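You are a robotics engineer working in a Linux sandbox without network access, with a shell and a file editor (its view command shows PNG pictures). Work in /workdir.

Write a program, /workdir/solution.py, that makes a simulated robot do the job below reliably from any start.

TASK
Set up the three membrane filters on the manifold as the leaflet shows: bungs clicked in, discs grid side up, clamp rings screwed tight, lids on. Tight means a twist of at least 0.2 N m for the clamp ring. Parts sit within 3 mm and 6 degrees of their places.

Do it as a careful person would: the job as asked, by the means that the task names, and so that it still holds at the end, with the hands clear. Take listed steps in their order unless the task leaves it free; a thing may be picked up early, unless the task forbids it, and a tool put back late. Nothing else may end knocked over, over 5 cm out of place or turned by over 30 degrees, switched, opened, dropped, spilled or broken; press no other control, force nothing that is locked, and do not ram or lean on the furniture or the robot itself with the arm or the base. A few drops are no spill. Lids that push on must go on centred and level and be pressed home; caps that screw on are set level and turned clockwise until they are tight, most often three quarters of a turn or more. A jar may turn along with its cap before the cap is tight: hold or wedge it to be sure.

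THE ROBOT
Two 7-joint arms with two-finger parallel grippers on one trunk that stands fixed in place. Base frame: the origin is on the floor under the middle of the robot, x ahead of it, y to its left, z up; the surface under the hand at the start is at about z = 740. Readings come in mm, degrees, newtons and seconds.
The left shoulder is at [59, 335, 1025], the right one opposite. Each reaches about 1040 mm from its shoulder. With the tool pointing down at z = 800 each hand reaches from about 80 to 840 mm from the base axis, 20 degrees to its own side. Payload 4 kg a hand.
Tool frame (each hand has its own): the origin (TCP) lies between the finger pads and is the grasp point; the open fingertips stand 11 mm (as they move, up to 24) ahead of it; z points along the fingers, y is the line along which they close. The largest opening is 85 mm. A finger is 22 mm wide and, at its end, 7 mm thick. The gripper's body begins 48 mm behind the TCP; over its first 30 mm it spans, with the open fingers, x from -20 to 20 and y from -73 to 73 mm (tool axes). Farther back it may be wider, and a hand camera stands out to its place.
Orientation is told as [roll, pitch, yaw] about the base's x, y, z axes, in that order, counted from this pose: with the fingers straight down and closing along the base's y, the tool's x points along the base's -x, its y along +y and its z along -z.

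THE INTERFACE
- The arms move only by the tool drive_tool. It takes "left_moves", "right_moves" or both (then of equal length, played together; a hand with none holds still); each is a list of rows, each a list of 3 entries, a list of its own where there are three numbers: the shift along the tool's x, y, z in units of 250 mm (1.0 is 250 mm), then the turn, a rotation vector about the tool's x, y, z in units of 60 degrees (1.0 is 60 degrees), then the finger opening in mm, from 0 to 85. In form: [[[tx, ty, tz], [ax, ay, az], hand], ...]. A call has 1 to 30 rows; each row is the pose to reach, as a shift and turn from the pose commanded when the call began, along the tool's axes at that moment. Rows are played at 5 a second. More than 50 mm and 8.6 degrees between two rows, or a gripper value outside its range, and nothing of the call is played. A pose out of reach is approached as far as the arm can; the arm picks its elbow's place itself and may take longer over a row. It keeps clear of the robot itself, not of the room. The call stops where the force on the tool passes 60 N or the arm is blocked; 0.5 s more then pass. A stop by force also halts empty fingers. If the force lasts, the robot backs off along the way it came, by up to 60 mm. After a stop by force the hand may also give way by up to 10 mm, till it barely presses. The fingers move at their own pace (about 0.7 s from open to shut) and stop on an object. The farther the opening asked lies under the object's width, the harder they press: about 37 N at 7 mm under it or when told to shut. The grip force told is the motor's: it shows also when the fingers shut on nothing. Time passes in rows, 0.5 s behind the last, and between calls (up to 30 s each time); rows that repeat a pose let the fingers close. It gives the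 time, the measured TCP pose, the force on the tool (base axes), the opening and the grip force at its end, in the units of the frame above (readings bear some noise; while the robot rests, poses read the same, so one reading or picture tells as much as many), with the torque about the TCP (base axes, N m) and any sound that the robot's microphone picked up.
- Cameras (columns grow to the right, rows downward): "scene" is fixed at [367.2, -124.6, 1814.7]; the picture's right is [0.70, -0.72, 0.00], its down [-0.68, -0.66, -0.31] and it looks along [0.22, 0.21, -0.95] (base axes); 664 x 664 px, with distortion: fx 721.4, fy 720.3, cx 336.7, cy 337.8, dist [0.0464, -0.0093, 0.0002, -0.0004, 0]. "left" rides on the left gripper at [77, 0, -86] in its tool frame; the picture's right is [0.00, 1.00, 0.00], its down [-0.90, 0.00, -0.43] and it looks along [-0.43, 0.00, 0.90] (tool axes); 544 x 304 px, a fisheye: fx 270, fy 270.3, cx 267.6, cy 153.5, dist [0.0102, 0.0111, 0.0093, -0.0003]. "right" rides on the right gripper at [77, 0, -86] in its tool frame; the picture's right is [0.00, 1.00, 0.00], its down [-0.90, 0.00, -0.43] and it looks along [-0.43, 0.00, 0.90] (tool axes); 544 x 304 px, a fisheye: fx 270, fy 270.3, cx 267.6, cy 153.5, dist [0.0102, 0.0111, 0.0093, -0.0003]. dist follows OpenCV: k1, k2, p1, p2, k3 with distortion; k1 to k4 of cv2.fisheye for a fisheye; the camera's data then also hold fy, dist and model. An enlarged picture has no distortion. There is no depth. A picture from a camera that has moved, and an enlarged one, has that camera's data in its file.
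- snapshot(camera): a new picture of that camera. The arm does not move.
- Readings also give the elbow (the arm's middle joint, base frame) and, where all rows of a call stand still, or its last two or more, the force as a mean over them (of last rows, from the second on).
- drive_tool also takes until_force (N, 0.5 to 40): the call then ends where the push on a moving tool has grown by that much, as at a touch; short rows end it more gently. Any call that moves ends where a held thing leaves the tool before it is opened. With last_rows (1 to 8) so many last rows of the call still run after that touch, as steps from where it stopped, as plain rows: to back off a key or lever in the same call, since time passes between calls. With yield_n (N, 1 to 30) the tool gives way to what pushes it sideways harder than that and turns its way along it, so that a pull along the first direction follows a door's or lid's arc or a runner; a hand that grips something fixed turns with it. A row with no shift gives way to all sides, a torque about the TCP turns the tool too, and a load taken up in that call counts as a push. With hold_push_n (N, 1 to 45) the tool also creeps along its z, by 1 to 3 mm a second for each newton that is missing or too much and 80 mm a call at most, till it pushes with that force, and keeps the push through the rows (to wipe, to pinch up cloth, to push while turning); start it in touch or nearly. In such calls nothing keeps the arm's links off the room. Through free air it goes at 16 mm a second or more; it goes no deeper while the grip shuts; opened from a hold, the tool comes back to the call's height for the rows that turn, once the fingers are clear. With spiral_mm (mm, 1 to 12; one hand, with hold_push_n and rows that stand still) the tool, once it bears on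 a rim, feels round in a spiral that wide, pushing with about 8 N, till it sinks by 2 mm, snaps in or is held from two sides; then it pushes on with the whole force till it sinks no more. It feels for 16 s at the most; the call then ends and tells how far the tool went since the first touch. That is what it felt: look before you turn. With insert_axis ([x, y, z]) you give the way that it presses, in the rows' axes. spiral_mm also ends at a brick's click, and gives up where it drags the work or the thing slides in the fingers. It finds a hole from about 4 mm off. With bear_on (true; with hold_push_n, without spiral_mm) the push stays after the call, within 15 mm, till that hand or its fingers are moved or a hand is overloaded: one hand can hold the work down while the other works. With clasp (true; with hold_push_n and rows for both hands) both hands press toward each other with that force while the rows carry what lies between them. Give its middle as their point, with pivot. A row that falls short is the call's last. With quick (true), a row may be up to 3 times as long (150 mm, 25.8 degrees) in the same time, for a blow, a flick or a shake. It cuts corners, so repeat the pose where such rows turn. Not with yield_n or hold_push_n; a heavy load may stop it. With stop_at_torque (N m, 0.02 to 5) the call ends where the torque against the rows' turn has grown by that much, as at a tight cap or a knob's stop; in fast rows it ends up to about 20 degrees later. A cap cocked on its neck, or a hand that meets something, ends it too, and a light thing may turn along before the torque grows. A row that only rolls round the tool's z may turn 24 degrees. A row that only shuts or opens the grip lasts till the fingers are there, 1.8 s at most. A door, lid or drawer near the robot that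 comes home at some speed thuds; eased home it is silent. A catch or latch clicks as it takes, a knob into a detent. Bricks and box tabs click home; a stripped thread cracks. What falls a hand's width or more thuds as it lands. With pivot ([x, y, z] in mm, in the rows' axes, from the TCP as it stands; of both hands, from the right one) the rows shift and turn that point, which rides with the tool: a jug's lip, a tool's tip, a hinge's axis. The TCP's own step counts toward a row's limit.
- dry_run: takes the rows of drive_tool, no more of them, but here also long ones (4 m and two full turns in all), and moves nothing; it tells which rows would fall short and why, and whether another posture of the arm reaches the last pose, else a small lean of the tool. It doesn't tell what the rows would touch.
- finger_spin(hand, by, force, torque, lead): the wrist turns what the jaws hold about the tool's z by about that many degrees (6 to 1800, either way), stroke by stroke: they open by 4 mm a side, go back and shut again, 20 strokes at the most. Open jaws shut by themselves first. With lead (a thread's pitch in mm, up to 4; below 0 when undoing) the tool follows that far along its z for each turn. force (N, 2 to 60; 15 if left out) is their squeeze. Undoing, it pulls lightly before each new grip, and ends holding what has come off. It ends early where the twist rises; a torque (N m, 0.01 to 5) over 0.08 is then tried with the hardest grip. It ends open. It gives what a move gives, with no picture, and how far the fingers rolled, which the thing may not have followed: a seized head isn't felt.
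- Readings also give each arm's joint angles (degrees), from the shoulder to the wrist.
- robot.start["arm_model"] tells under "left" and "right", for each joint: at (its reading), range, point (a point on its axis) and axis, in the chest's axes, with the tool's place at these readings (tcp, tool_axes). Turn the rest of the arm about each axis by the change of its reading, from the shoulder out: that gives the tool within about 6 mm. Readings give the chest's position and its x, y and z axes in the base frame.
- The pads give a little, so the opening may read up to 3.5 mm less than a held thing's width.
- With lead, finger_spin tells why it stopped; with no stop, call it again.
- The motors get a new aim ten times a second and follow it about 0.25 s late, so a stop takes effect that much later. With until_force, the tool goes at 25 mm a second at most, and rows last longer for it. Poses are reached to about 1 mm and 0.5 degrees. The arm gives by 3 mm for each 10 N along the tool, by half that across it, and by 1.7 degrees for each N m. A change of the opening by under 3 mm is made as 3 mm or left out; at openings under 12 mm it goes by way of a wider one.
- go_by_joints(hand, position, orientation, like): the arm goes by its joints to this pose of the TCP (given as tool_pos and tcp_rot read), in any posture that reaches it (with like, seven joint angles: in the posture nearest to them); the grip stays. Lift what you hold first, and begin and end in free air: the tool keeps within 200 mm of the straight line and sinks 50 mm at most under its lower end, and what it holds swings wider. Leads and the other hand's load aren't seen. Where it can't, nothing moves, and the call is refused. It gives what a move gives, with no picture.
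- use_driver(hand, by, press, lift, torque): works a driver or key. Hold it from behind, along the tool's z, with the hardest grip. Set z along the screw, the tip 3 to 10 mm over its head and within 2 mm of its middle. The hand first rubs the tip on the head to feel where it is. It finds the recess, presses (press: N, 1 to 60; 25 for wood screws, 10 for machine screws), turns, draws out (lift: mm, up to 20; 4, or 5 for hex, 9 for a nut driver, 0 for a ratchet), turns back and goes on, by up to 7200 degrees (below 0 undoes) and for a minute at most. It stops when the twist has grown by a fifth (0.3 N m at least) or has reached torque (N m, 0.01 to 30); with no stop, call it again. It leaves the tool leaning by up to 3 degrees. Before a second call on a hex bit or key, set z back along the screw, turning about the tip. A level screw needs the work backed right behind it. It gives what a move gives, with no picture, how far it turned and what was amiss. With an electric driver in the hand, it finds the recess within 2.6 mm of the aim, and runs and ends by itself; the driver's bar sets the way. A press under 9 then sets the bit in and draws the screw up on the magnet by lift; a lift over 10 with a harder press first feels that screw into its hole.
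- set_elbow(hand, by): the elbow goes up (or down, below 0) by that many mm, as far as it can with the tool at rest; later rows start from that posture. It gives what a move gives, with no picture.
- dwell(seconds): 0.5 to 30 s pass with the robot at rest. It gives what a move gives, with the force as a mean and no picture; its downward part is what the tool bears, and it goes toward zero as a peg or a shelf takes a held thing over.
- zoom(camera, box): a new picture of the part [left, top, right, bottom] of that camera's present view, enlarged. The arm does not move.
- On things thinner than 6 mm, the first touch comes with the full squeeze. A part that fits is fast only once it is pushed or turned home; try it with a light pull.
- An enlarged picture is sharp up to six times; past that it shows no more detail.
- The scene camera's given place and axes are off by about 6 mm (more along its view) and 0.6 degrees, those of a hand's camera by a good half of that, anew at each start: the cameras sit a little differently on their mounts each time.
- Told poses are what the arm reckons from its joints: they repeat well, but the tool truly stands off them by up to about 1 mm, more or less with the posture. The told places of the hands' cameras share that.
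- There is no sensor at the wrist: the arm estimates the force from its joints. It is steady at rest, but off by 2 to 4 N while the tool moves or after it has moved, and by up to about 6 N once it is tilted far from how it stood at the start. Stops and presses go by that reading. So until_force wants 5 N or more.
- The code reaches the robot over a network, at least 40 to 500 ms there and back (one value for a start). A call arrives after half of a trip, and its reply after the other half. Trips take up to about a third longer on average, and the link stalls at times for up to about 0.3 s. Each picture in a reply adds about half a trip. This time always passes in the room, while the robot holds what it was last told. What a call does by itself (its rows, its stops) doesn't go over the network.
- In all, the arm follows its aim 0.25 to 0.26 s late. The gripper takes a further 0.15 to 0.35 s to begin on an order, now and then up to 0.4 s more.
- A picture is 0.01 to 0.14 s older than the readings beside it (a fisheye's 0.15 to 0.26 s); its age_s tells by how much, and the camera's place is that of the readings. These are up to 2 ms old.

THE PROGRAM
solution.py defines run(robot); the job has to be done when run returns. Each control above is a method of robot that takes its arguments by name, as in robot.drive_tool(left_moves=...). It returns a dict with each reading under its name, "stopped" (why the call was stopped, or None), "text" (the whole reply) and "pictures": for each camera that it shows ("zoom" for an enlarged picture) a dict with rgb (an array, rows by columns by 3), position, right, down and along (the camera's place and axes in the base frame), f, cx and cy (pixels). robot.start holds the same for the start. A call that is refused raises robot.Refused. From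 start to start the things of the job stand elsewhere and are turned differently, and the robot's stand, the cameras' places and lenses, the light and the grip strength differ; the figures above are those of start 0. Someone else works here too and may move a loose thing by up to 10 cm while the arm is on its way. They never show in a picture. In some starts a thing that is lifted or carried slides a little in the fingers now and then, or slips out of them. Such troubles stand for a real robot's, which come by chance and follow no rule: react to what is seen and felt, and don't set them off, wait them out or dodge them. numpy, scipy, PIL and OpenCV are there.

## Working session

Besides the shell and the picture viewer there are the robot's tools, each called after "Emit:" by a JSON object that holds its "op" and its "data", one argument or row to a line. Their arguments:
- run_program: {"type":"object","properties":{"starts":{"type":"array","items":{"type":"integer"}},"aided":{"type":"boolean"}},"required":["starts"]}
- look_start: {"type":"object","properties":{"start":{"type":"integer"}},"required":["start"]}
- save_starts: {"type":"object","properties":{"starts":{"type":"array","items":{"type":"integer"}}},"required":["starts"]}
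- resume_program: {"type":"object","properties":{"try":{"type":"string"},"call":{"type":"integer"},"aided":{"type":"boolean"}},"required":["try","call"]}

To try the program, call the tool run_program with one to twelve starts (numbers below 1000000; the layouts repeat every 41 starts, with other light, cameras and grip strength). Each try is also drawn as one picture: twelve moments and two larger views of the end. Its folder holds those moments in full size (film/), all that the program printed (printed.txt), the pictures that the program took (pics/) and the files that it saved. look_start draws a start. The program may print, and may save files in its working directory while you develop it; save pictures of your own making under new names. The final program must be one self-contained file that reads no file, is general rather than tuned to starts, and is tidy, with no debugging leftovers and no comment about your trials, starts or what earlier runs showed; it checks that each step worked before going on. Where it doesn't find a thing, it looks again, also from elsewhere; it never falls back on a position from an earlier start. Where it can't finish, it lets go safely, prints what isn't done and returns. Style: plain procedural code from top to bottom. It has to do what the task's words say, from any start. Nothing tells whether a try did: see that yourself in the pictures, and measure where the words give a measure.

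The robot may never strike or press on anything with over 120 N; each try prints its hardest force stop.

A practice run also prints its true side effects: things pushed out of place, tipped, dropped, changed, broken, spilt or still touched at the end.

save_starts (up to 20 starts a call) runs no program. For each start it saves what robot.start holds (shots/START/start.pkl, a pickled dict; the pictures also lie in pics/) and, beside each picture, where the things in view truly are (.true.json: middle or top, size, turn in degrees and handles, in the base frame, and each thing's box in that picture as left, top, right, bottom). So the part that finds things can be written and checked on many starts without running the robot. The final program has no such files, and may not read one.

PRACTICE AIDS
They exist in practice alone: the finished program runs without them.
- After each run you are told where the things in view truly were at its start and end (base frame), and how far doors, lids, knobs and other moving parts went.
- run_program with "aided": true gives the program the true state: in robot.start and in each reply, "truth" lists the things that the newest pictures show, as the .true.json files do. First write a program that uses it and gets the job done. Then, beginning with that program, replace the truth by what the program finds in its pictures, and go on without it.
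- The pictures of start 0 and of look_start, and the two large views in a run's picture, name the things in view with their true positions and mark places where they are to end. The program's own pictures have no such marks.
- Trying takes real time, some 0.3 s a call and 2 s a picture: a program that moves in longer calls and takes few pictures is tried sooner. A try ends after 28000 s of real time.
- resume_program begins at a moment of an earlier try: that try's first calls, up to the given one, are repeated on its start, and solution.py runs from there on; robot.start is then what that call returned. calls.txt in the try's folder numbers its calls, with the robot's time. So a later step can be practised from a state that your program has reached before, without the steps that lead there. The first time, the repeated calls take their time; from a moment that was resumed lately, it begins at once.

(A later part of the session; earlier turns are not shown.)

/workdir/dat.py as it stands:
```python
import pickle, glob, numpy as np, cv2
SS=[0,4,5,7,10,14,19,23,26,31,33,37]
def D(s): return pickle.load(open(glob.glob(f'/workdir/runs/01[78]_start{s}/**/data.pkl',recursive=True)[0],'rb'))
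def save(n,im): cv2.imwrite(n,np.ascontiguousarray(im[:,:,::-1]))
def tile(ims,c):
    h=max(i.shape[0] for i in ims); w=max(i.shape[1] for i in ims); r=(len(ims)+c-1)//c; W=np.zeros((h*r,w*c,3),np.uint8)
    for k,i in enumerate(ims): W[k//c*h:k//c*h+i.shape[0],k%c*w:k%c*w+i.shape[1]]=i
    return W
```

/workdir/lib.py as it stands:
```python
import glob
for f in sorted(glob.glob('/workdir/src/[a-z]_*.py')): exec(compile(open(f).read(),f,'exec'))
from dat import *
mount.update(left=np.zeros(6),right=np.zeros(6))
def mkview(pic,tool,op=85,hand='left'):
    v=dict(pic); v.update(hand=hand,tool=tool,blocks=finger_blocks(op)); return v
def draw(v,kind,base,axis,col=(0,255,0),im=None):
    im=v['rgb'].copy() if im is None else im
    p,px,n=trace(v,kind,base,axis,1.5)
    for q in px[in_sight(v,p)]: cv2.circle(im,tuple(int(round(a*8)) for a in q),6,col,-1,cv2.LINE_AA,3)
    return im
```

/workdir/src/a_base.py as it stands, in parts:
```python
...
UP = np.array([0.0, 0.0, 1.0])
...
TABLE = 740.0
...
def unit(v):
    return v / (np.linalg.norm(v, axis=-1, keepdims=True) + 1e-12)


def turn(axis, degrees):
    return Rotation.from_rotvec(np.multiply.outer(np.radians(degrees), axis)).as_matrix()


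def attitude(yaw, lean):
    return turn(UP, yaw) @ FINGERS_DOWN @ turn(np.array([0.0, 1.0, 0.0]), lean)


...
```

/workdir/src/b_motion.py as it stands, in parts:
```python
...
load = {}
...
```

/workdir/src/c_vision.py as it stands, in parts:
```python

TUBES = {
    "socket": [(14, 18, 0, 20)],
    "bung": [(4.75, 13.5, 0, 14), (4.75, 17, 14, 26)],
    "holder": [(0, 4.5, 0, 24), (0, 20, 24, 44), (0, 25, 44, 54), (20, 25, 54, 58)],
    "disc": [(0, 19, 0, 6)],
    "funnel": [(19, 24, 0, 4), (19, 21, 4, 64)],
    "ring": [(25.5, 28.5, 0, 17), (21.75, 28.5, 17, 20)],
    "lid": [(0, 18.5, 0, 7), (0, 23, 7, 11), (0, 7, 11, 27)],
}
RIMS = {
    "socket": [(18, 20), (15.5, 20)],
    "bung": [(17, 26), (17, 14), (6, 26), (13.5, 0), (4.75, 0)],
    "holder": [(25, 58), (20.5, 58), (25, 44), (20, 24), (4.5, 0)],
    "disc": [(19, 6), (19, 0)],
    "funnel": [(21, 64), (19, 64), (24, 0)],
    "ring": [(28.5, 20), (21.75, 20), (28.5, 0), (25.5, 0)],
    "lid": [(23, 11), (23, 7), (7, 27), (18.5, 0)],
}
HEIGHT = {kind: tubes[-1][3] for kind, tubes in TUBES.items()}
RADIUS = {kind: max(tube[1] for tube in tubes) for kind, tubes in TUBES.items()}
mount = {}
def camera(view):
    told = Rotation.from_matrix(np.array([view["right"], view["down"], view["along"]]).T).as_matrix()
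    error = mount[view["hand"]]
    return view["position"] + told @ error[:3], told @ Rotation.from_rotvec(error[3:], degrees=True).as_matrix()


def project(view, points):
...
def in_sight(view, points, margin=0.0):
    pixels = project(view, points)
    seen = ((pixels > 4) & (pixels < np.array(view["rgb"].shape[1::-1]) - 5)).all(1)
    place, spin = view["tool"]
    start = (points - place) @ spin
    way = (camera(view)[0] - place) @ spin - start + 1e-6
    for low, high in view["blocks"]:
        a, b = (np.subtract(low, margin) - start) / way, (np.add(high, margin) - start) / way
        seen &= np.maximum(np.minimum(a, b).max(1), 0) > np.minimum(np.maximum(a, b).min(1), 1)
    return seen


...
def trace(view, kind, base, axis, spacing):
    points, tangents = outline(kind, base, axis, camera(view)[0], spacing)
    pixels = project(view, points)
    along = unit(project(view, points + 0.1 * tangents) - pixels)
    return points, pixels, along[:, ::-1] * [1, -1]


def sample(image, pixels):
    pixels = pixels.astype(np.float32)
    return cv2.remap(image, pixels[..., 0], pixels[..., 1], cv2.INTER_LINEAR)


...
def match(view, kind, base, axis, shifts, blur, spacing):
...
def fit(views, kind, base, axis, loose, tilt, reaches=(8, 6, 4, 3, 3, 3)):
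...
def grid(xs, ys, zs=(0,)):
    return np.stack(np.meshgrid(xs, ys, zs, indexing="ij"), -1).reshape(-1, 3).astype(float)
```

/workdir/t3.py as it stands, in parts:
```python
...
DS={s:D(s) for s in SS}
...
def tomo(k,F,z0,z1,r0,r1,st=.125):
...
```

```bash
cd /workdir && python3 - <<'E'
s=open('src/c_vision.py').read()
a=s.index('TUBES = {'); b=s.index('HEIGHT =')
s=s[:a]+'''TUBES = {
    "socket": [(14.15, 17.45, 4, 18.8), (15.4, 17.45, 18.8, 20)],
    "bung": [(4.75, 13.8, 0, 14), (4.75, 17.5, 14, 24.8), (6.15, 17.5, 24.8, 26)],
    "holder": [(0, 4.5, 0, 24), (0, 20, 24, 44), (0, 24.9, 44, 54), (19.4, 24.9, 54, 57), (20.4, 24.9, 57, 58)],
    "disc": [(0, 18.95, 0.7, 5.5), (0, 18.15, 5.5, 6)],
    "funnel": [(19.65, 24.4, 0, 4), (19.65, 21.95, 4, 64)],
    "ring": [(25.4, 29.45, 0, 18), (22.6, 29.45, 18, 20)],
    "lid": [(0, 18.5, 0, 7), (0, 23, 7, 10), (0, 22, 10, 11), (0, 7, 11, 25.5), (0, 5.5, 25.5, 27)],
}
RIMS = {
    "socket": [(17.45, 20), (15.4, 20), (14.15, 18.8)],
    "bung": [(17.5, 26), (6.15, 26), (4.75, 24.8), (17.5, 14), (13.8, 0), (4.75, 0)],
    "holder": [(24.9, 58), (20.4, 58), (19.4, 57), (24.9, 44), (20, 24), (4.5, 0)],
    "disc": [(18.15, 6), (18.95, 5.5), (18.95, 0.7)],
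    "funnel": [(21.95, 64), (19.65, 64), (24.4, 0)],
    "ring": [(29.45, 20), (22.6, 20), (29.45, 0), (25.4, 0)],
    "lid": [(23, 10), (22, 11), (23, 7), (5.5, 27), (7, 25.5), (18.5, 0)],
}
'''+s[b:]
open('src/c_vision.py','w').write(s)
E
cat > t6.py <<'E'
from t3 import *
MM=pickle.load(open('mounts.pkl','rb'))
for s in SS: mount[s]=MM[s]
def fits(k):
    out=[]
    for s in SS:
        for c in DS[s]['close']:
            if c['kind']!=k: continue
            v=mkview(c['pic'],c['pose'],hand=s); base=np.array([*c['centre'][:2],c['top']-HEIGHT[k]])
            g=np.arange(-3,3.1,.4); sh=grid(g,g); sc=match(v,k,base,UP,sh,1.2,1.5)
            b,a,q=fit([v],k,base+sh[sc.argmax()],UP,np.diag([2,2,.3]),0.1,(3,3,2,2))
            b2,a2,q2=fit([v],k,base+sh[sc.argmax()],UP,np.diag([3,3,3]),3,(3,3,2,2))
            if sc.max()>.3: out.append((s,v,b,a,q,base)); FR.append((b2[2]-base[2],np.degrees(np.arccos(a2[2])),q2-q))
    return out
ims=[]
for k,z0,z1,r0,r1 in (('socket',-4,23,8,24),('bung',-3,29,2,20),('holder',20,61,12,28),('disc',-4,10,10,22),('funnel',44,68,12,27),('funnel',-3,10,12,27),('ring',-3,24,17,32),('lid',2,30,2,26)):
    FR=[]; ims.append(tomo(k,fits(k),z0,z1,r0,r1)); FR=np.array(FR); print('    free dz mean %.2f sd %.2f max %.2f tilt med %.2f max %.2f'%(FR[:,0].mean(),FR[:,0].std(),np.abs(FR[:,0]).max(),np.median(FR[:,1]),FR[:,1].max()))
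save('m1.png',tile(ims,4))
E
python3 t6.py
```

```text
socket 24 q 0.83 dz 0.0 [(17.5, 19.62, 0.7), (15.38, 20.12, 0.65), (14.12, 18.88, 0.63), (15.25, 17.25, 0.31), (16.88, 14.12, 0.24), (13.62, 22.38, 0.24), (14.12, 2.38, 0.24), (17.75, 13.0, 0.23), (17.62, -0.62, 0.23), (17.75, 1.88, 0.22)]
    free dz mean 0.02 sd 0.30 max 0.71 tilt med 0.25 max 0.63
bung 24 q 0.82 dz -0.0 [(4.75, 24.75, 0.82), (17.5, 25.88, 0.74), (6.25, 26.25, 0.48), (17.62, 14.75, 0.32), (2.75, 18.75, 0.22), (13.75, 1.0, 0.19), (4.12, 16.25, 0.18), (15.12, 5.38, 0.18), (14.62, 3.62, 0.17), (16.12, 4.0, 0.16)]
    free dz mean -0.35 sd 0.24 max 0.85 tilt med 0.53 max 0.75
holder 10 q 0.72 dz 0.0 [(25.0, 57.62, 0.71), (19.5, 56.88, 0.63), (20.38, 58.0, 0.51), (18.88, 54.25, 0.4), (19.5, 53.5, 0.4), (25.25, 47.75, 0.31), (25.12, 45.0, 0.31), (25.5, 50.88, 0.3), (20.62, 51.38, 0.28), (22.25, 49.12, 0.28)]
    free dz mean -0.05 sd 0.38 max 0.91 tilt med 0.33 max 0.99
disc 24 q 0.76 dz 0.0 [(18.25, 6.12, 0.62), (18.88, 5.12, 0.55), (19.12, 1.25, 0.4), (18.25, -1.25, 0.25), (17.38, 0.88, 0.2), (11.0, 6.25, 0.2), (14.0, 6.25, 0.17), (16.88, 6.12, 0.16)]
    free dz mean 0.23 sd 0.28 max 0.64 tilt med 0.32 max 1.02
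funnel 23 q 0.74 dz 0.0 [(22.0, 64.12, 0.62), (19.62, 63.75, 0.56), (20.25, 64.75, 0.39), (22.38, 51.5, 0.32), (20.88, 62.25, 0.24), (22.25, 59.5, 0.24), (23.12, 54.0, 0.22), (18.5, 67.38, 0.2), (22.38, 56.38, 0.2), (24.12, 57.12, 0.19)]
    free dz mean 0.13 sd 0.25 max 0.60 tilt med 0.24 max 0.62
funnel 23 q 0.74 dz 0.0 [(24.5, 5.12, 0.31), (24.5, 0.5, 0.29), (19.25, 3.5, 0.27), (19.62, 5.5, 0.25), (19.75, 1.0, 0.25), (22.0, 5.62, 0.25), (18.88, 7.25, 0.22), (21.38, -2.38, 0.2), (17.75, 9.88, 0.19), (20.88, 2.62, 0.17)]
    free dz mean 0.13 sd 0.25 max 0.60 tilt med 0.24 max 0.62
ring 48 q 0.76 dz 0.0 [(22.62, 20.0, 0.77), (29.5, 20.0, 0.73), (25.38, 1.88, 0.31), (29.75, 1.12, 0.25), (23.38, 10.38, 0.23), (28.5, -2.88, 0.23), (30.75, 5.75, 0.22), (30.12, 8.88, 0.22), (31.88, 11.0, 0.2), (23.0, 6.12, 0.2)]
    free dz mean -0.02 sd 0.25 max 0.76 tilt med 0.41 max 1.82
lid 21 q 0.75 dz -0.0 [(23.0, 10.0, 0.77), (22.0, 11.25, 0.51), (5.5, 27.0, 0.42), (7.0, 25.62, 0.37), (7.12, 11.5, 0.22), (22.0, 23.0, 0.16), (5.38, 23.5, 0.16)]
    free dz mean -0.14 sd 0.20 max 0.61 tilt med 0.22 max 0.38
```

View /workdir/m1.png

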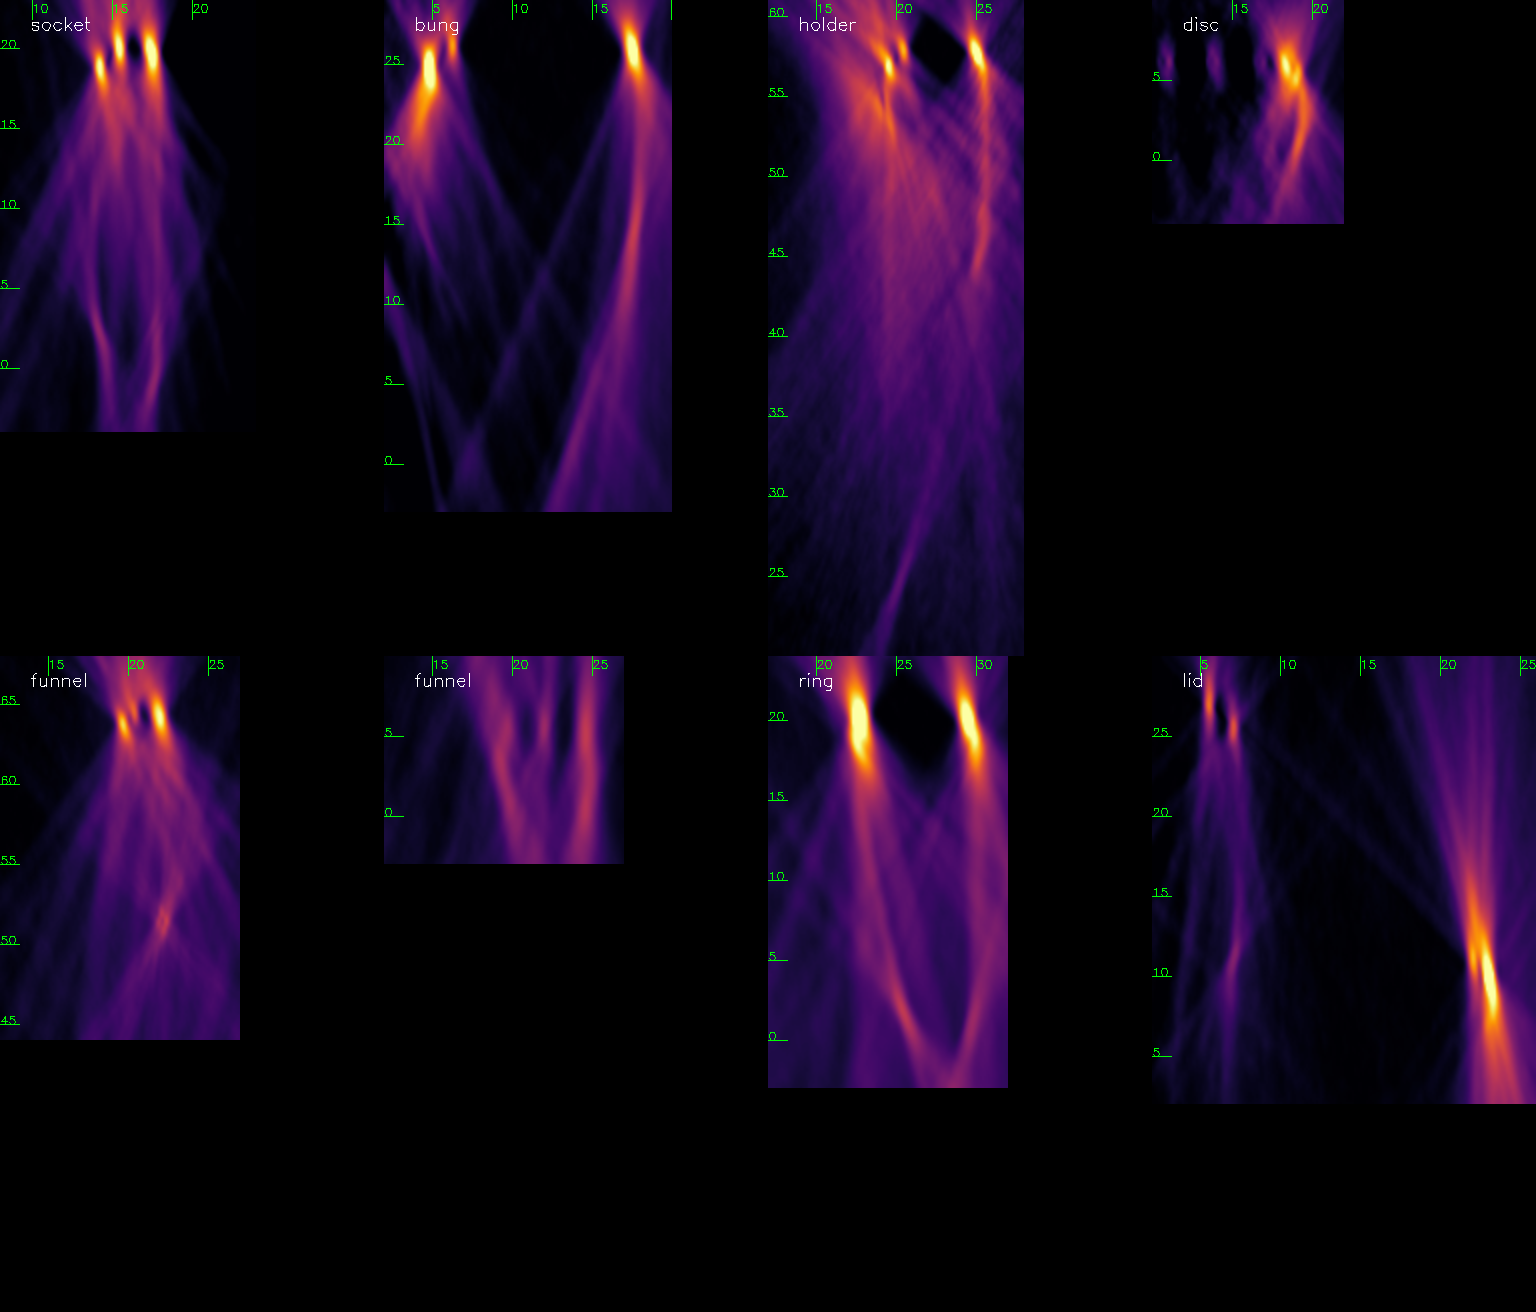

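```bash
cd /workdir && python3 - <<'E'
s=open('src/c_vision.py').read()
a=s.index('TUBES = {'); b=s.index('HEIGHT =')
s=s[:a]+'''TUBES = {
    "socket": [(14.15, 17.45, 4, 18.8), (15.4, 17.45, 18.8, 20)],
    "bung": [(4.75, 13.8, 0.7, 14.6), (4.75, 17.5, 14.6, 24.8), (6.2, 17.5, 24.8, 26)],
    "holder": [(0, 4.5, 0, 24), (0, 20, 24, 45), (0, 24.95, 45, 54), (19.45, 24.95, 54, 57), (20.4, 24.95, 57, 58)],
    "disc": [(0, 18.95, 1, 5.3), (0, 18.2, 5.3, 6)],
    "funnel": [(19.65, 24.45, 0.5, 5), (19.65, 21.95, 5, 64)],
    "ring": [(25.4, 29.5, 1, 18), (22.6, 29.5, 18, 20)],
    "lid": [(0, 18.5, 0, 7), (0, 23, 7, 10), (0, 22, 10, 11), (0, 7, 11, 25.5), (0, 5.5, 25.5, 27)],
}
RIMS = {
    "socket": [(17.45, 20), (15.4, 20), (14.15, 18.8)],
    "bung": [(17.5, 26), (6.2, 26), (4.75, 24.8), (17.5, 14.6), (13.8, 0.7), (4.75, 0.7)],
    "holder": [(24.95, 58), (20.4, 58), (19.45, 57), (24.95, 45), (20, 24), (4.5, 0)],
    "disc": [(18.2, 6), (18.95, 5.3), (18.95, 1)],
    "funnel": [(21.95, 64), (19.65, 64), (24.45, 0.5)],
    "ring": [(29.5, 20), (22.6, 20), (29.5, 1), (25.4, 1)],
    "lid": [(23, 10), (22, 11), (23, 7), (5.5, 27), (7, 25.5), (18.5, 0)],
}
'''+s[b:]
s=s.replace('''    seen = ((pixels > 4) & (pixels < np.array(view["rgb"].shape[1::-1]) - 5)).all(1)''','''    border = 4 + 2.5 * margin
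    seen = ((pixels > border) & (pixels < np.array(view["rgb"].shape[1::-1]) - 1 - border)).all(1)''')
s+='''

def score_map(views, kind, axis, height, xs, ys):
    total, count = np.zeros((2, len(xs), len(ys)))
    spots = grid(xs, ys, [height]).reshape(len(xs), len(ys), 3)
    for view in views:
        middles = spots.reshape(-1, 3) + axis * HEIGHT[kind] * 0.7
        steep = unit(camera(view)[0] - middles)[:, 2] > 0.66
        seen = (in_sight(view, middles, 5) & steep).reshape(total.shape)
        scores = np.zeros(total.shape, np.float32)
        for i in range(0, len(xs), 24):
            for j in range(0, len(ys), 24):
                tile = np.s_[i:i + 24, j:j + 24]
                if seen[tile].any():
                    here = spots[tile][seen[tile]]
                    scores[tile][seen[tile]] = match(view, kind, here.mean(0), axis, here - here.mean(0), 1.0, 5)
        total += seen * cv2.dilate(scores, np.ones((3, 3))) * 0.7 + scores * 0.3
        count += seen
    return total / (count + 0.3)


def peaks(scores, xs, ys, height, least):
    found = np.argwhere((scores == cv2.dilate(scores, np.ones((9, 9)))) & (scores > least))
    found = sorted(found, key=lambda at: -scores[tuple(at)])[:25]
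    return [(scores[i, j], np.array([xs[i], ys[j], height], float)) for i, j in found]
'''
open('src/c_vision.py','w').write(s)
E
cat >> lib.py <<'E'
SURV=[(400,320,0),(400,110,0),(400,-100,0),(450,-100,22),(450,110,22),(450,320,22),(600,320,30),(600,110,30),(600,-100,30)]
def sviews(d,hand='left',z=0): return [mkview(p[z],(np.array([x,y,1040.]),attitude(180,l)),hand=hand) for p,(x,y,l) in zip(d['survey'],SURV)]
VAR=[('socket',UP,788),('bung',UP,740),('holder',UP,742),('holder',-UP,798),('disc',UP,755),('funnel',UP,740),('ring',UP,740),('lid',UP,740)]
def truthof(d,k,ax):
    if k=='socket':
        m=[t for t in d['truth'] if 'manifold' in t['name']][0]; a=np.radians(m['yaw']); return [np.array(m['centre'][:2])+i*95*np.array([np.cos(a),np.sin(a)]) for i in (-1,0,1)]
    return [np.array(t['centre'][:2]) for t in d['truth'] if t['name'].endswith(k) and (t['tilt']>90)==(ax[2]<0)]
E
cat > t7.py <<'E'
from lib import *
import time
from multiprocessing import Pool
cv2.setNumThreads(1)
MM=pickle.load(open('mounts.pkl','rb'))
def one(s):
    d=D(s); mount['left']=MM[s]; V=sviews(d); xs=np.arange(200,920,3.); ys=np.arange(-340,640,3.); t0=time.time(); out=[]; line=''
    for k,ax,h in VAR:
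        pk=peaks(score_map(V,k,ax,h,xs,ys),xs,ys,h,.15); T=truthof(d,k,ax)
        ok=[any(np.linalg.norm(p[:2]-t)<7 for t in T) for sc,p in pk]
        line+=' | %s %s / %s'%(k[0],' '.join('%d'%(sc*100) for (sc,p),o in zip(pk,ok) if o),' '.join(['%d'%(sc*100) for (sc,p),o in zip(pk,ok) if not o][:2]))
        out.append((k,ax,pk,ok))
    print(s,'%.0fs'%(time.time()-t0),line,flush=True); return out
R=Pool(2).map(one,SS); pickle.dump(R,open('pk.pkl','wb'))
E
python3 t7.py
```

```text
5 13s  | s 59 56 49 / 49 42 | b 78 78 / 73 55 | h 54 51 / 58 44 | h 62 / 58 56 | d 81 70 65 / 76 76 | f 55 54 48 / 44 42 | r 82 / 82 79 | l 73 69 67 / 67 65
0 13s  | s 61 59 57 / 52 46 | b 82 79 / 75 54 | h 55 48 47 / 53 43 | h  / 57 56 | d 85 81 79 / 79 75 | f 60 56 48 / 42 39 | r 84 / 83 72 | l 76 73 70 / 68 66
4 12s  | s 50 45 44 / 45 45 | b 75 68 / 74 48 | h 60 49 / 54 40 | h 57 / 56 56 | d 75 75 72 / 76 75 | f 58 52 49 / 46 42 | r 77 / 81 78 | l 74 73 72 / 66 65
7 13s  | s 58 56 49 / 48 46 | b 77 75 / 55 52 | h 63 55 49 / 45 41 | h  / 57 52 | d 82 78 75 / 75 74 | f 52 51 50 / 45 43 | r 78 / 80 79 | l 74 73 73 / 66 64
10 14s  | s 57 52 52 / 46 44 | b 75 72 / 73 50 | h 59 52 41 / 51 42 | h  / 54 53 | d 82 75 71 / 72 69 | f 57 54 51 / 50 44 | r 82 / 79 78 | l 73 72 65 / 65 65
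19 15s  | s 64 58 55 / 48 38 | b 78 77 / 82 50 | h 49 / 49 42 | h 61 59 / 57 55 | d 79 78 77 / 78 76 | f 54 52 52 / 43 41 | r 80 / 81 81 | l 76 70 68 / 67 67
14 14s  | s 55 55 51 / 54 48 | b 76 75 / 68 52 | h 64 60 / 46 43 | h 61 / 63 59 | d 82 82 74 / 75 74 | f 59 53 53 / 46 45 | r 81 / 81 79 | l 78 74 69 / 68 66
23 14s  | s 58 57 53 / 44 43 | b 75 73 / 80 50 | h 72 53 53 / 40 39 | h  / 57 52 | d 84 84 80 / 77 73 | f 53 52 44 / 54 40 | r 81 / 83 79 | l 75 73 71 / 67 66
26 14s  | s 57 52 51 / 47 45 | b 77 68 / 69 48 | h 65 65 43 / 55 50 | h  / 57 54 | d 78 74 64 / 72 72 | f 60 55 52 / 48 47 | r 72 / 81 78 | l 74 68 61 / 65 64
33 14s  | s 61 58 56 / 47 43 | b 77 76 / 73 52 | h 75 64 56 / 48 39 | h  / 58 58 | d 84 80 79 / 76 72 | f 55 54 52 / 60 46 | r 83 / 83 75 | l 75 75 65 / 69 66
31 14s  | s 61 53 49 / 45 42 | b 76 72 / 76 49 | h 59 54 52 / 48 43 | h  / 54 52 | d 83 79 79 / 75 75 | f 59 55 53 / 41 40 | r 79 / 83 78 | l 76 74 66 / 65 64
37 14s  | s 59 54 49 / 49 46 | b 78 69 / 79 51 | h 69 64 46 / 57 51 | h  / 59 55 | d 81 76 75 / 72 72 | f 63 61 53 / 52 51 | r 76 / 82 77 | l 77 73 73 / 64 64
```

```bash
cd /workdir && cat >> src/c_vision.py <<'E'


def tones(view, kind, base, axis):
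    pixels = trace(view, kind, base, axis, 4)[1]
    middle = pixels.mean(0)
    inside = np.zeros(view["rgb"].shape[:2], np.uint8)
    around = inside.copy()
    for mask, scale, value in ((inside, 0.92, 1), (around, 1.6, 1), (around, 1.2, 0)):
        cv2.fillConvexPoly(mask, cv2.convexHull(np.int32(np.round(middle + (pixels - middle) * scale))), value)
    own, ground = view["rgb"][inside > 0] + 1.0, view["rgb"][around > 0] + 1.0
    if min(len(own), len(ground)) < 20:
        return np.zeros(5)
    tint = np.clip(3 * np.median(ground / ground.sum(1, keepdims=True), 0), 0.88, 1.12)
    r, g, b = (own / tint / (own / tint).sum(1, keepdims=True)).T
    light = own.mean(1)
    return np.array([np.mean((r - g > 0.15) & (g - b < 0.1)), np.mean(b - r > 0.15),
                     np.mean((r - b > 0.1) & (g - b > 0.06)), np.median(light) / np.median(ground.mean(1)),
                     np.median(light) / np.median(view["rgb"])])
E
cat > t8.py <<'E'
from lib import *
MM=pickle.load(open('mounts.pkl','rb')); R=pickle.load(open('pk.pkl','rb')); np.set_printoptions(suppress=True,linewidth=170,precision=2)
import collections
G=collections.defaultdict(list); Bad=collections.defaultdict(list)
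for s,out in zip(SS,R):
    d=D(s); mount['left']=MM[s]; V=sviews(d)
    allp=[(k+('' if ax[2]>0 else '-'),p) for k,ax,pk,ok in out for (sc,p),o in zip(pk,ok) if o or (k in('ring','bung') and sc>.66)]
    for k,ax,pk,ok in out:
        for (sc,p),o in list(zip(pk,ok))[:14]:
            m=p+ax*HEIGHT[k]*.7
            f=np.median([tones(v,k,p,ax) for v in V if in_sight(v,m[None],5)[0] and unit(camera(v)[0]-m)[2]>.66] or [np.zeros(5)],0)
            kk=k+('' if ax[2]>0 else '-'); near=min(allp,key=lambda a:np.linalg.norm(a[1][:2]-p[:2]))
            if o or (k in('ring','bung') and sc>.66): G[kk].append([sc,*f])
            else: Bad[kk].append((round(sc,2),s,p[:2],near[0],int(np.linalg.norm(near[1][:2]-p[:2])),f))
for k in G:
    print(k,'min',np.min(G[k],0),'max',np.max(G[k],0))
    b=[x for x in Bad[k] if x[4]>36 and (k in('bung','ring','funnel') or x[5][:3].max()<.2)]
    for x in sorted(b,key=lambda x:-x[0])[:4]: print('     far',*x)
    b=[x for x in Bad[k] if x[4]<=36 and x[3]!=k and (k in('bung','ring','funnel') or x[5][:3].max()<.2)]
    seen=set()
    for x in sorted(b,key=lambda x:-x[0]):
        if x[3] not in seen and k not in('bung','ring','funnel'): seen.add(x[3]); print('     on ',*x)
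E
python3 t8.py
```

```text
socket min [0.44 0.   0.   0.   1.01 0.8 ] max [0.65 0.   0.   0.   1.5  1.31]
     far 0.53 0 [848. -46.] socket 89 [0.   0.13 0.   0.37 0.42]
     far 0.41 4 [ 518. -256.] ring 134 [0.   0.   0.   1.12 0.93]
     far 0.41 10 [ 515. -301.] funnel 147 [0.   0.   0.   0.76 0.73]
     far 0.4 23 [839. -88.] socket 138 [0.   0.16 0.   0.4  0.53]
     on  0.49 14 [395. 305.] disc 12 [0.   0.   0.   1.6  1.55]
     on  0.48 33 [479. 362.] holder 8 [0.   0.   0.   1.33 1.25]
     on  0.42 14 [521. 242.] bung 28 [0.   0.   0.   1.02 0.94]
     on  0.41 26 [302. -22.] ring 30 [0.   0.08 0.   0.7  0.82]
     on  0.35 19 [389.  -7.] lid 24 [0.   0.05 0.   0.72 0.57]
bung min [0.68 0.87 0.   0.03 0.67 0.52] max [0.83 0.96 0.   0.12 0.85 0.85]
     far 0.55 7 [356. 437.] holder 74 [0.78 0.   0.04 0.79 0.54]
     far 0.34 23 [866. -97.] socket 161 [0.   0.15 0.   0.39 0.52]
     far 0.32 33 [ 851. -100.] funnel 104 [0.   0.2  0.   0.45 0.62]
     far 0.31 10 [ 464. -325.] funnel 176 [0.   0.   0.   0.8  0.73]
holder min [0.41 0.   0.   0.   1.36 0.96] max [0.75 0.   0.   0.   1.92 1.54]
     far 0.3 0 [845.  56.] socket 96 [0.   0.05 0.   0.89 0.93]
     far 0.29 33 [824.   8.] socket 81 [0.   0.12 0.   1.02 1.21]
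     far 0.28 23 [836.  14.] socket 75 [0.   0.09 0.   0.96 1.15]
     far 0.27 14 [743.  53.] socket 85 [0.   0.05 0.   0.95 1.15]
     on  0.41 5 [374. -97.] lid 18 [0.   0.   0.   0.54 0.65]
     on  0.41 14 [491. 440.] holder- 15 [0.   0.   0.   1.33 0.96]
     on  0.25 10 [335. 335.] disc 13 [0.   0.   0.   1.15 1.27]
     on  0.25 19 [662. -16.] socket 10 [0.   0.   0.   0.99 0.98]
disc min [0.64 0.   0.   0.   1.38 1.33] max [0.85 0.   0.   0.   2.08 1.68]
     far 0.49 23 [869. -97.] socket 163 [0.   0.17 0.   0.38 0.5 ]
     on  0.73 26 [371. -55.] ring 3 [0.   0.   0.   0.65 0.74]
     on  0.63 5 [ 650. -265.] lid 6 [0.   0.   0.   0.47 0.47]
     on  0.52 14 [491. 467.] holder- 12 [0.   0.   0.   1.63 1.12]
     on  0.47 26 [542. 386.] holder 3 [0.   0.   0.   1.39 1.23]
funnel min [0.45 0.   0.   0.47 0.6  0.75] max [0.64 0.   0.   0.98 0.88 1.18]
     far 0.32 33 [ 788. -208.] ring 39 [0.   0.38 0.06 0.78 0.78]
     far 0.31 10 [395. -64.] ring 46 [0.   0.24 0.   0.92 1.04]
     far 0.3 37 [ 398. -316.] funnel 99 [0.08 0.   0.   0.93 0.86]
     far 0.29 4 [233. 413.] disc 145 [0.   0.   0.   0.59 0.61]
ring min [0.72 0.   0.53 0.   0.56 0.55] max [0.84 0.   0.69 0.14 0.72 1.01]
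     far 0.34 5 [ 419. -250.] ring 59 [0.   0.   0.17 1.29 1.03]
     far 0.3 31 [ 536. -253.] funnel 53 [0.   0.   0.17 1.42 1.15]
     far 0.29 5 [ 518. -250.] funnel 60 [0.   0.   0.17 1.3  1.09]
     far 0.29 37 [ 428. -253.] funnel 53 [0.   0.   0.17 1.34 1.21]
lid min [0.61 0.   0.   0.   0.41 0.31] max [0.78 0.   0.   0.   0.53 0.61]
     on  0.69 0 [452. -73.] ring 3 [0.   0.14 0.   0.69 0.69]
     on  0.46 14 [491. 467.] holder- 12 [0.   0.   0.   1.66 1.05]
     on  0.41 4 [353. 539.] holder 29 [0.   0.   0.   1.44 1.1 ]
     on  0.41 26 [254. 284.] disc 12 [0.   0.   0.   1.34 1.65]
holder- min [0.58 0.   0.   0.   1.32 0.99] max [0.63 0.   0.   0.   1.41 1.2 ]
     on  0.57 5 [ 362. -100.] lid 6 [0.   0.   0.   0.53 0.63]
     on  0.42 33 [482. 374.] holder 6 [0.   0.   0.   1.76 1.18]
     on  0.3 10 [470. 335.] disc 6 [0.   0.   0.   1.23 1.16]
```

```bash
cd /workdir && cat >> src/c_vision.py <<'E'


def step_map(views, spots, across):
    flat, steps = spots.reshape(-1, 3), []
    for view in views:
        light = cv2.GaussianBlur(np.log(view["rgb"].astype(np.float32).mean(2) + 20), (0, 0), 0.8)
        step = sample(light, project(view, spots + 4 * across)) - sample(light, project(view, spots - 4 * across))
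        seen = in_sight(view, flat, 2) & (unit(camera(view)[0] - flat)[:, 2] > 0.6)
        steps.append(np.ma.array(step, mask=~seen.reshape(step.shape)))
    return np.clip(np.ma.median(np.ma.stack(steps), 0).filled(0), -0.15, 0.15)


def find_wall(views, front, leftmost):
    xs, ys = np.arange(front, front + 420, 6), np.arange(leftmost + 10, leftmost + 300, 1.5)
    steps = step_map(views, grid(xs, ys, [TABLE]).reshape(len(xs), -1, 3), np.array([0, 1, 0]))
    score = np.abs(steps.mean(0))
    return ys[score.argmax()], score.max()


def find_leaflet(views, manifold):
    best = (0, None, None)
    xs, ys = np.arange(40, 220, 2), np.arange(-360, 360, 6)
    for yaw in np.arange(-9, 9.1, 1.5):
        axes = turn(UP, yaw)
        spots = (grid(xs, ys) @ axes.T + [*manifold[:2], TABLE]).reshape(len(xs), -1, 3)
        score = cv2.blur(step_map(views, spots, axes[:, 0]), (70, 1), borderType=cv2.BORDER_CONSTANT)
        at = np.unravel_index(score.argmax(), score.shape)
        if score[at] > best[0]:
            best = (score[at], spots[at], axes)
    return best
E
cat > t9.py <<'E'
from lib import *
MM=pickle.load(open('mounts.pkl','rb')); np.set_printoptions(suppress=True,linewidth=170,precision=2)
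ims=[]
for s in SS:
    d=D(s); mount['left']=MM[s]; V=sviews(d); T=[t for t in d['truth'] if 'manifold' not in t['name']]; m=[t for t in d['truth'] if 'manifold' in t['name']][0]['centre']
    lm=max(t['centre'][1] for t in T); w=find_wall(V,min(t['centre'][0] for t in T),lm); sc,f,ax=find_leaflet(V,m)
    best=[]
    for tl in np.arange(16,42,2):
        up=ax[:,0]*np.sin(np.radians(tl))+UP*np.cos(np.radians(tl)); P=f+np.arange(10,330,2)[::-1,None,None]*up+np.arange(260,-260,-2)[None,:,None]*ax[:,1]
        I=[sample(v['rgb'].mean(2).astype(np.float32),project(v,P)) for v in V[6:]]; J=[i-cv2.GaussianBlur(i,(0,0),4) for i in I]
        best.append((sum((J[a]*J[b])[60:,50:-50].clip(-400,400).mean() for a,b in((0,1),(1,2))),tl,sample(V[7]['rgb'],project(V[7],P))))
    b=max(best,key=lambda x:x[0]); ims.append(b[2])
    print(s,'wall',np.round(w,2),'gap',w[0]-lm,'leaflet',round(sc,3),f,np.degrees(np.arctan2(ax[1,0],ax[0,0])).round(1),'rel',f[:2]-m[:2],'tilt',b[1])
save('m1.png',tile(ims,6))
E
time python3 t9.py
```

```text
0 wall [502.5    0.09] gap 35.5 leaflet 0.15 [842.3  112.22 740.  ] 1.5 rel [ 83.3  104.22] tilt 24
4 wall [557.5    0.13] gap 47.5 leaflet 0.15 [668.65 132.88 740.  ] 1.5 rel [109.65  14.88] tilt 28
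5 wall [501.5    0.12] gap 47.5 leaflet 0.15 [710.97  50.4  740.  ] -4.5 rel [ 81.97 -54.6 ] tilt 28
7 wall [507.5    0.13] gap 50.5 leaflet 0.15 [721. 146. 740.] 0.0 rel [88. 30.] tilt 28
10 wall [557.     0.13] gap 43.0 leaflet 0.15 [650.87  77.87 740.  ] -1.5 rel [ 80.87 -44.13] tilt 28
14 wall [507.5    0.14] gap 50.5 leaflet 0.15 [734.  97. 740.] 0.0 rel [ 90. -30.] tilt 28
19 wall [502.5    0.12] gap 35.5 leaflet 0.15 [741.  37. 740.] 0.0 rel [ 82. -48.] tilt 28
23 wall [505.     0.13] gap 46.0 leaflet 0.15 [832.56  64.03 740.  ] -1.5 rel [ 74.56 -55.97] tilt 28
26 wall [510.     0.15] gap 64.0 leaflet 0.15 [631.73  96.12 740.  ] -1.5 rel [148.73  26.12] tilt 28
31 wall [501.5    0.12] gap 53.5 leaflet 0.15 [811.  59. 740.] 0.0 rel [ 90. -72.] tilt 26
33 wall [504.     0.15] gap 61.0 leaflet 0.15 [821.87  54.97 740.  ] -1.5 rel [ 76.87 -44.03] tilt 26
37 wall [501.     0.15] gap 40.0 leaflet 0.15 [620.39  71.85 740.  ] 1.5 rel [ 71.39 -52.15] tilt 30
real	0m22.107s
user	0m21.780s
sys	0m0.173s
```

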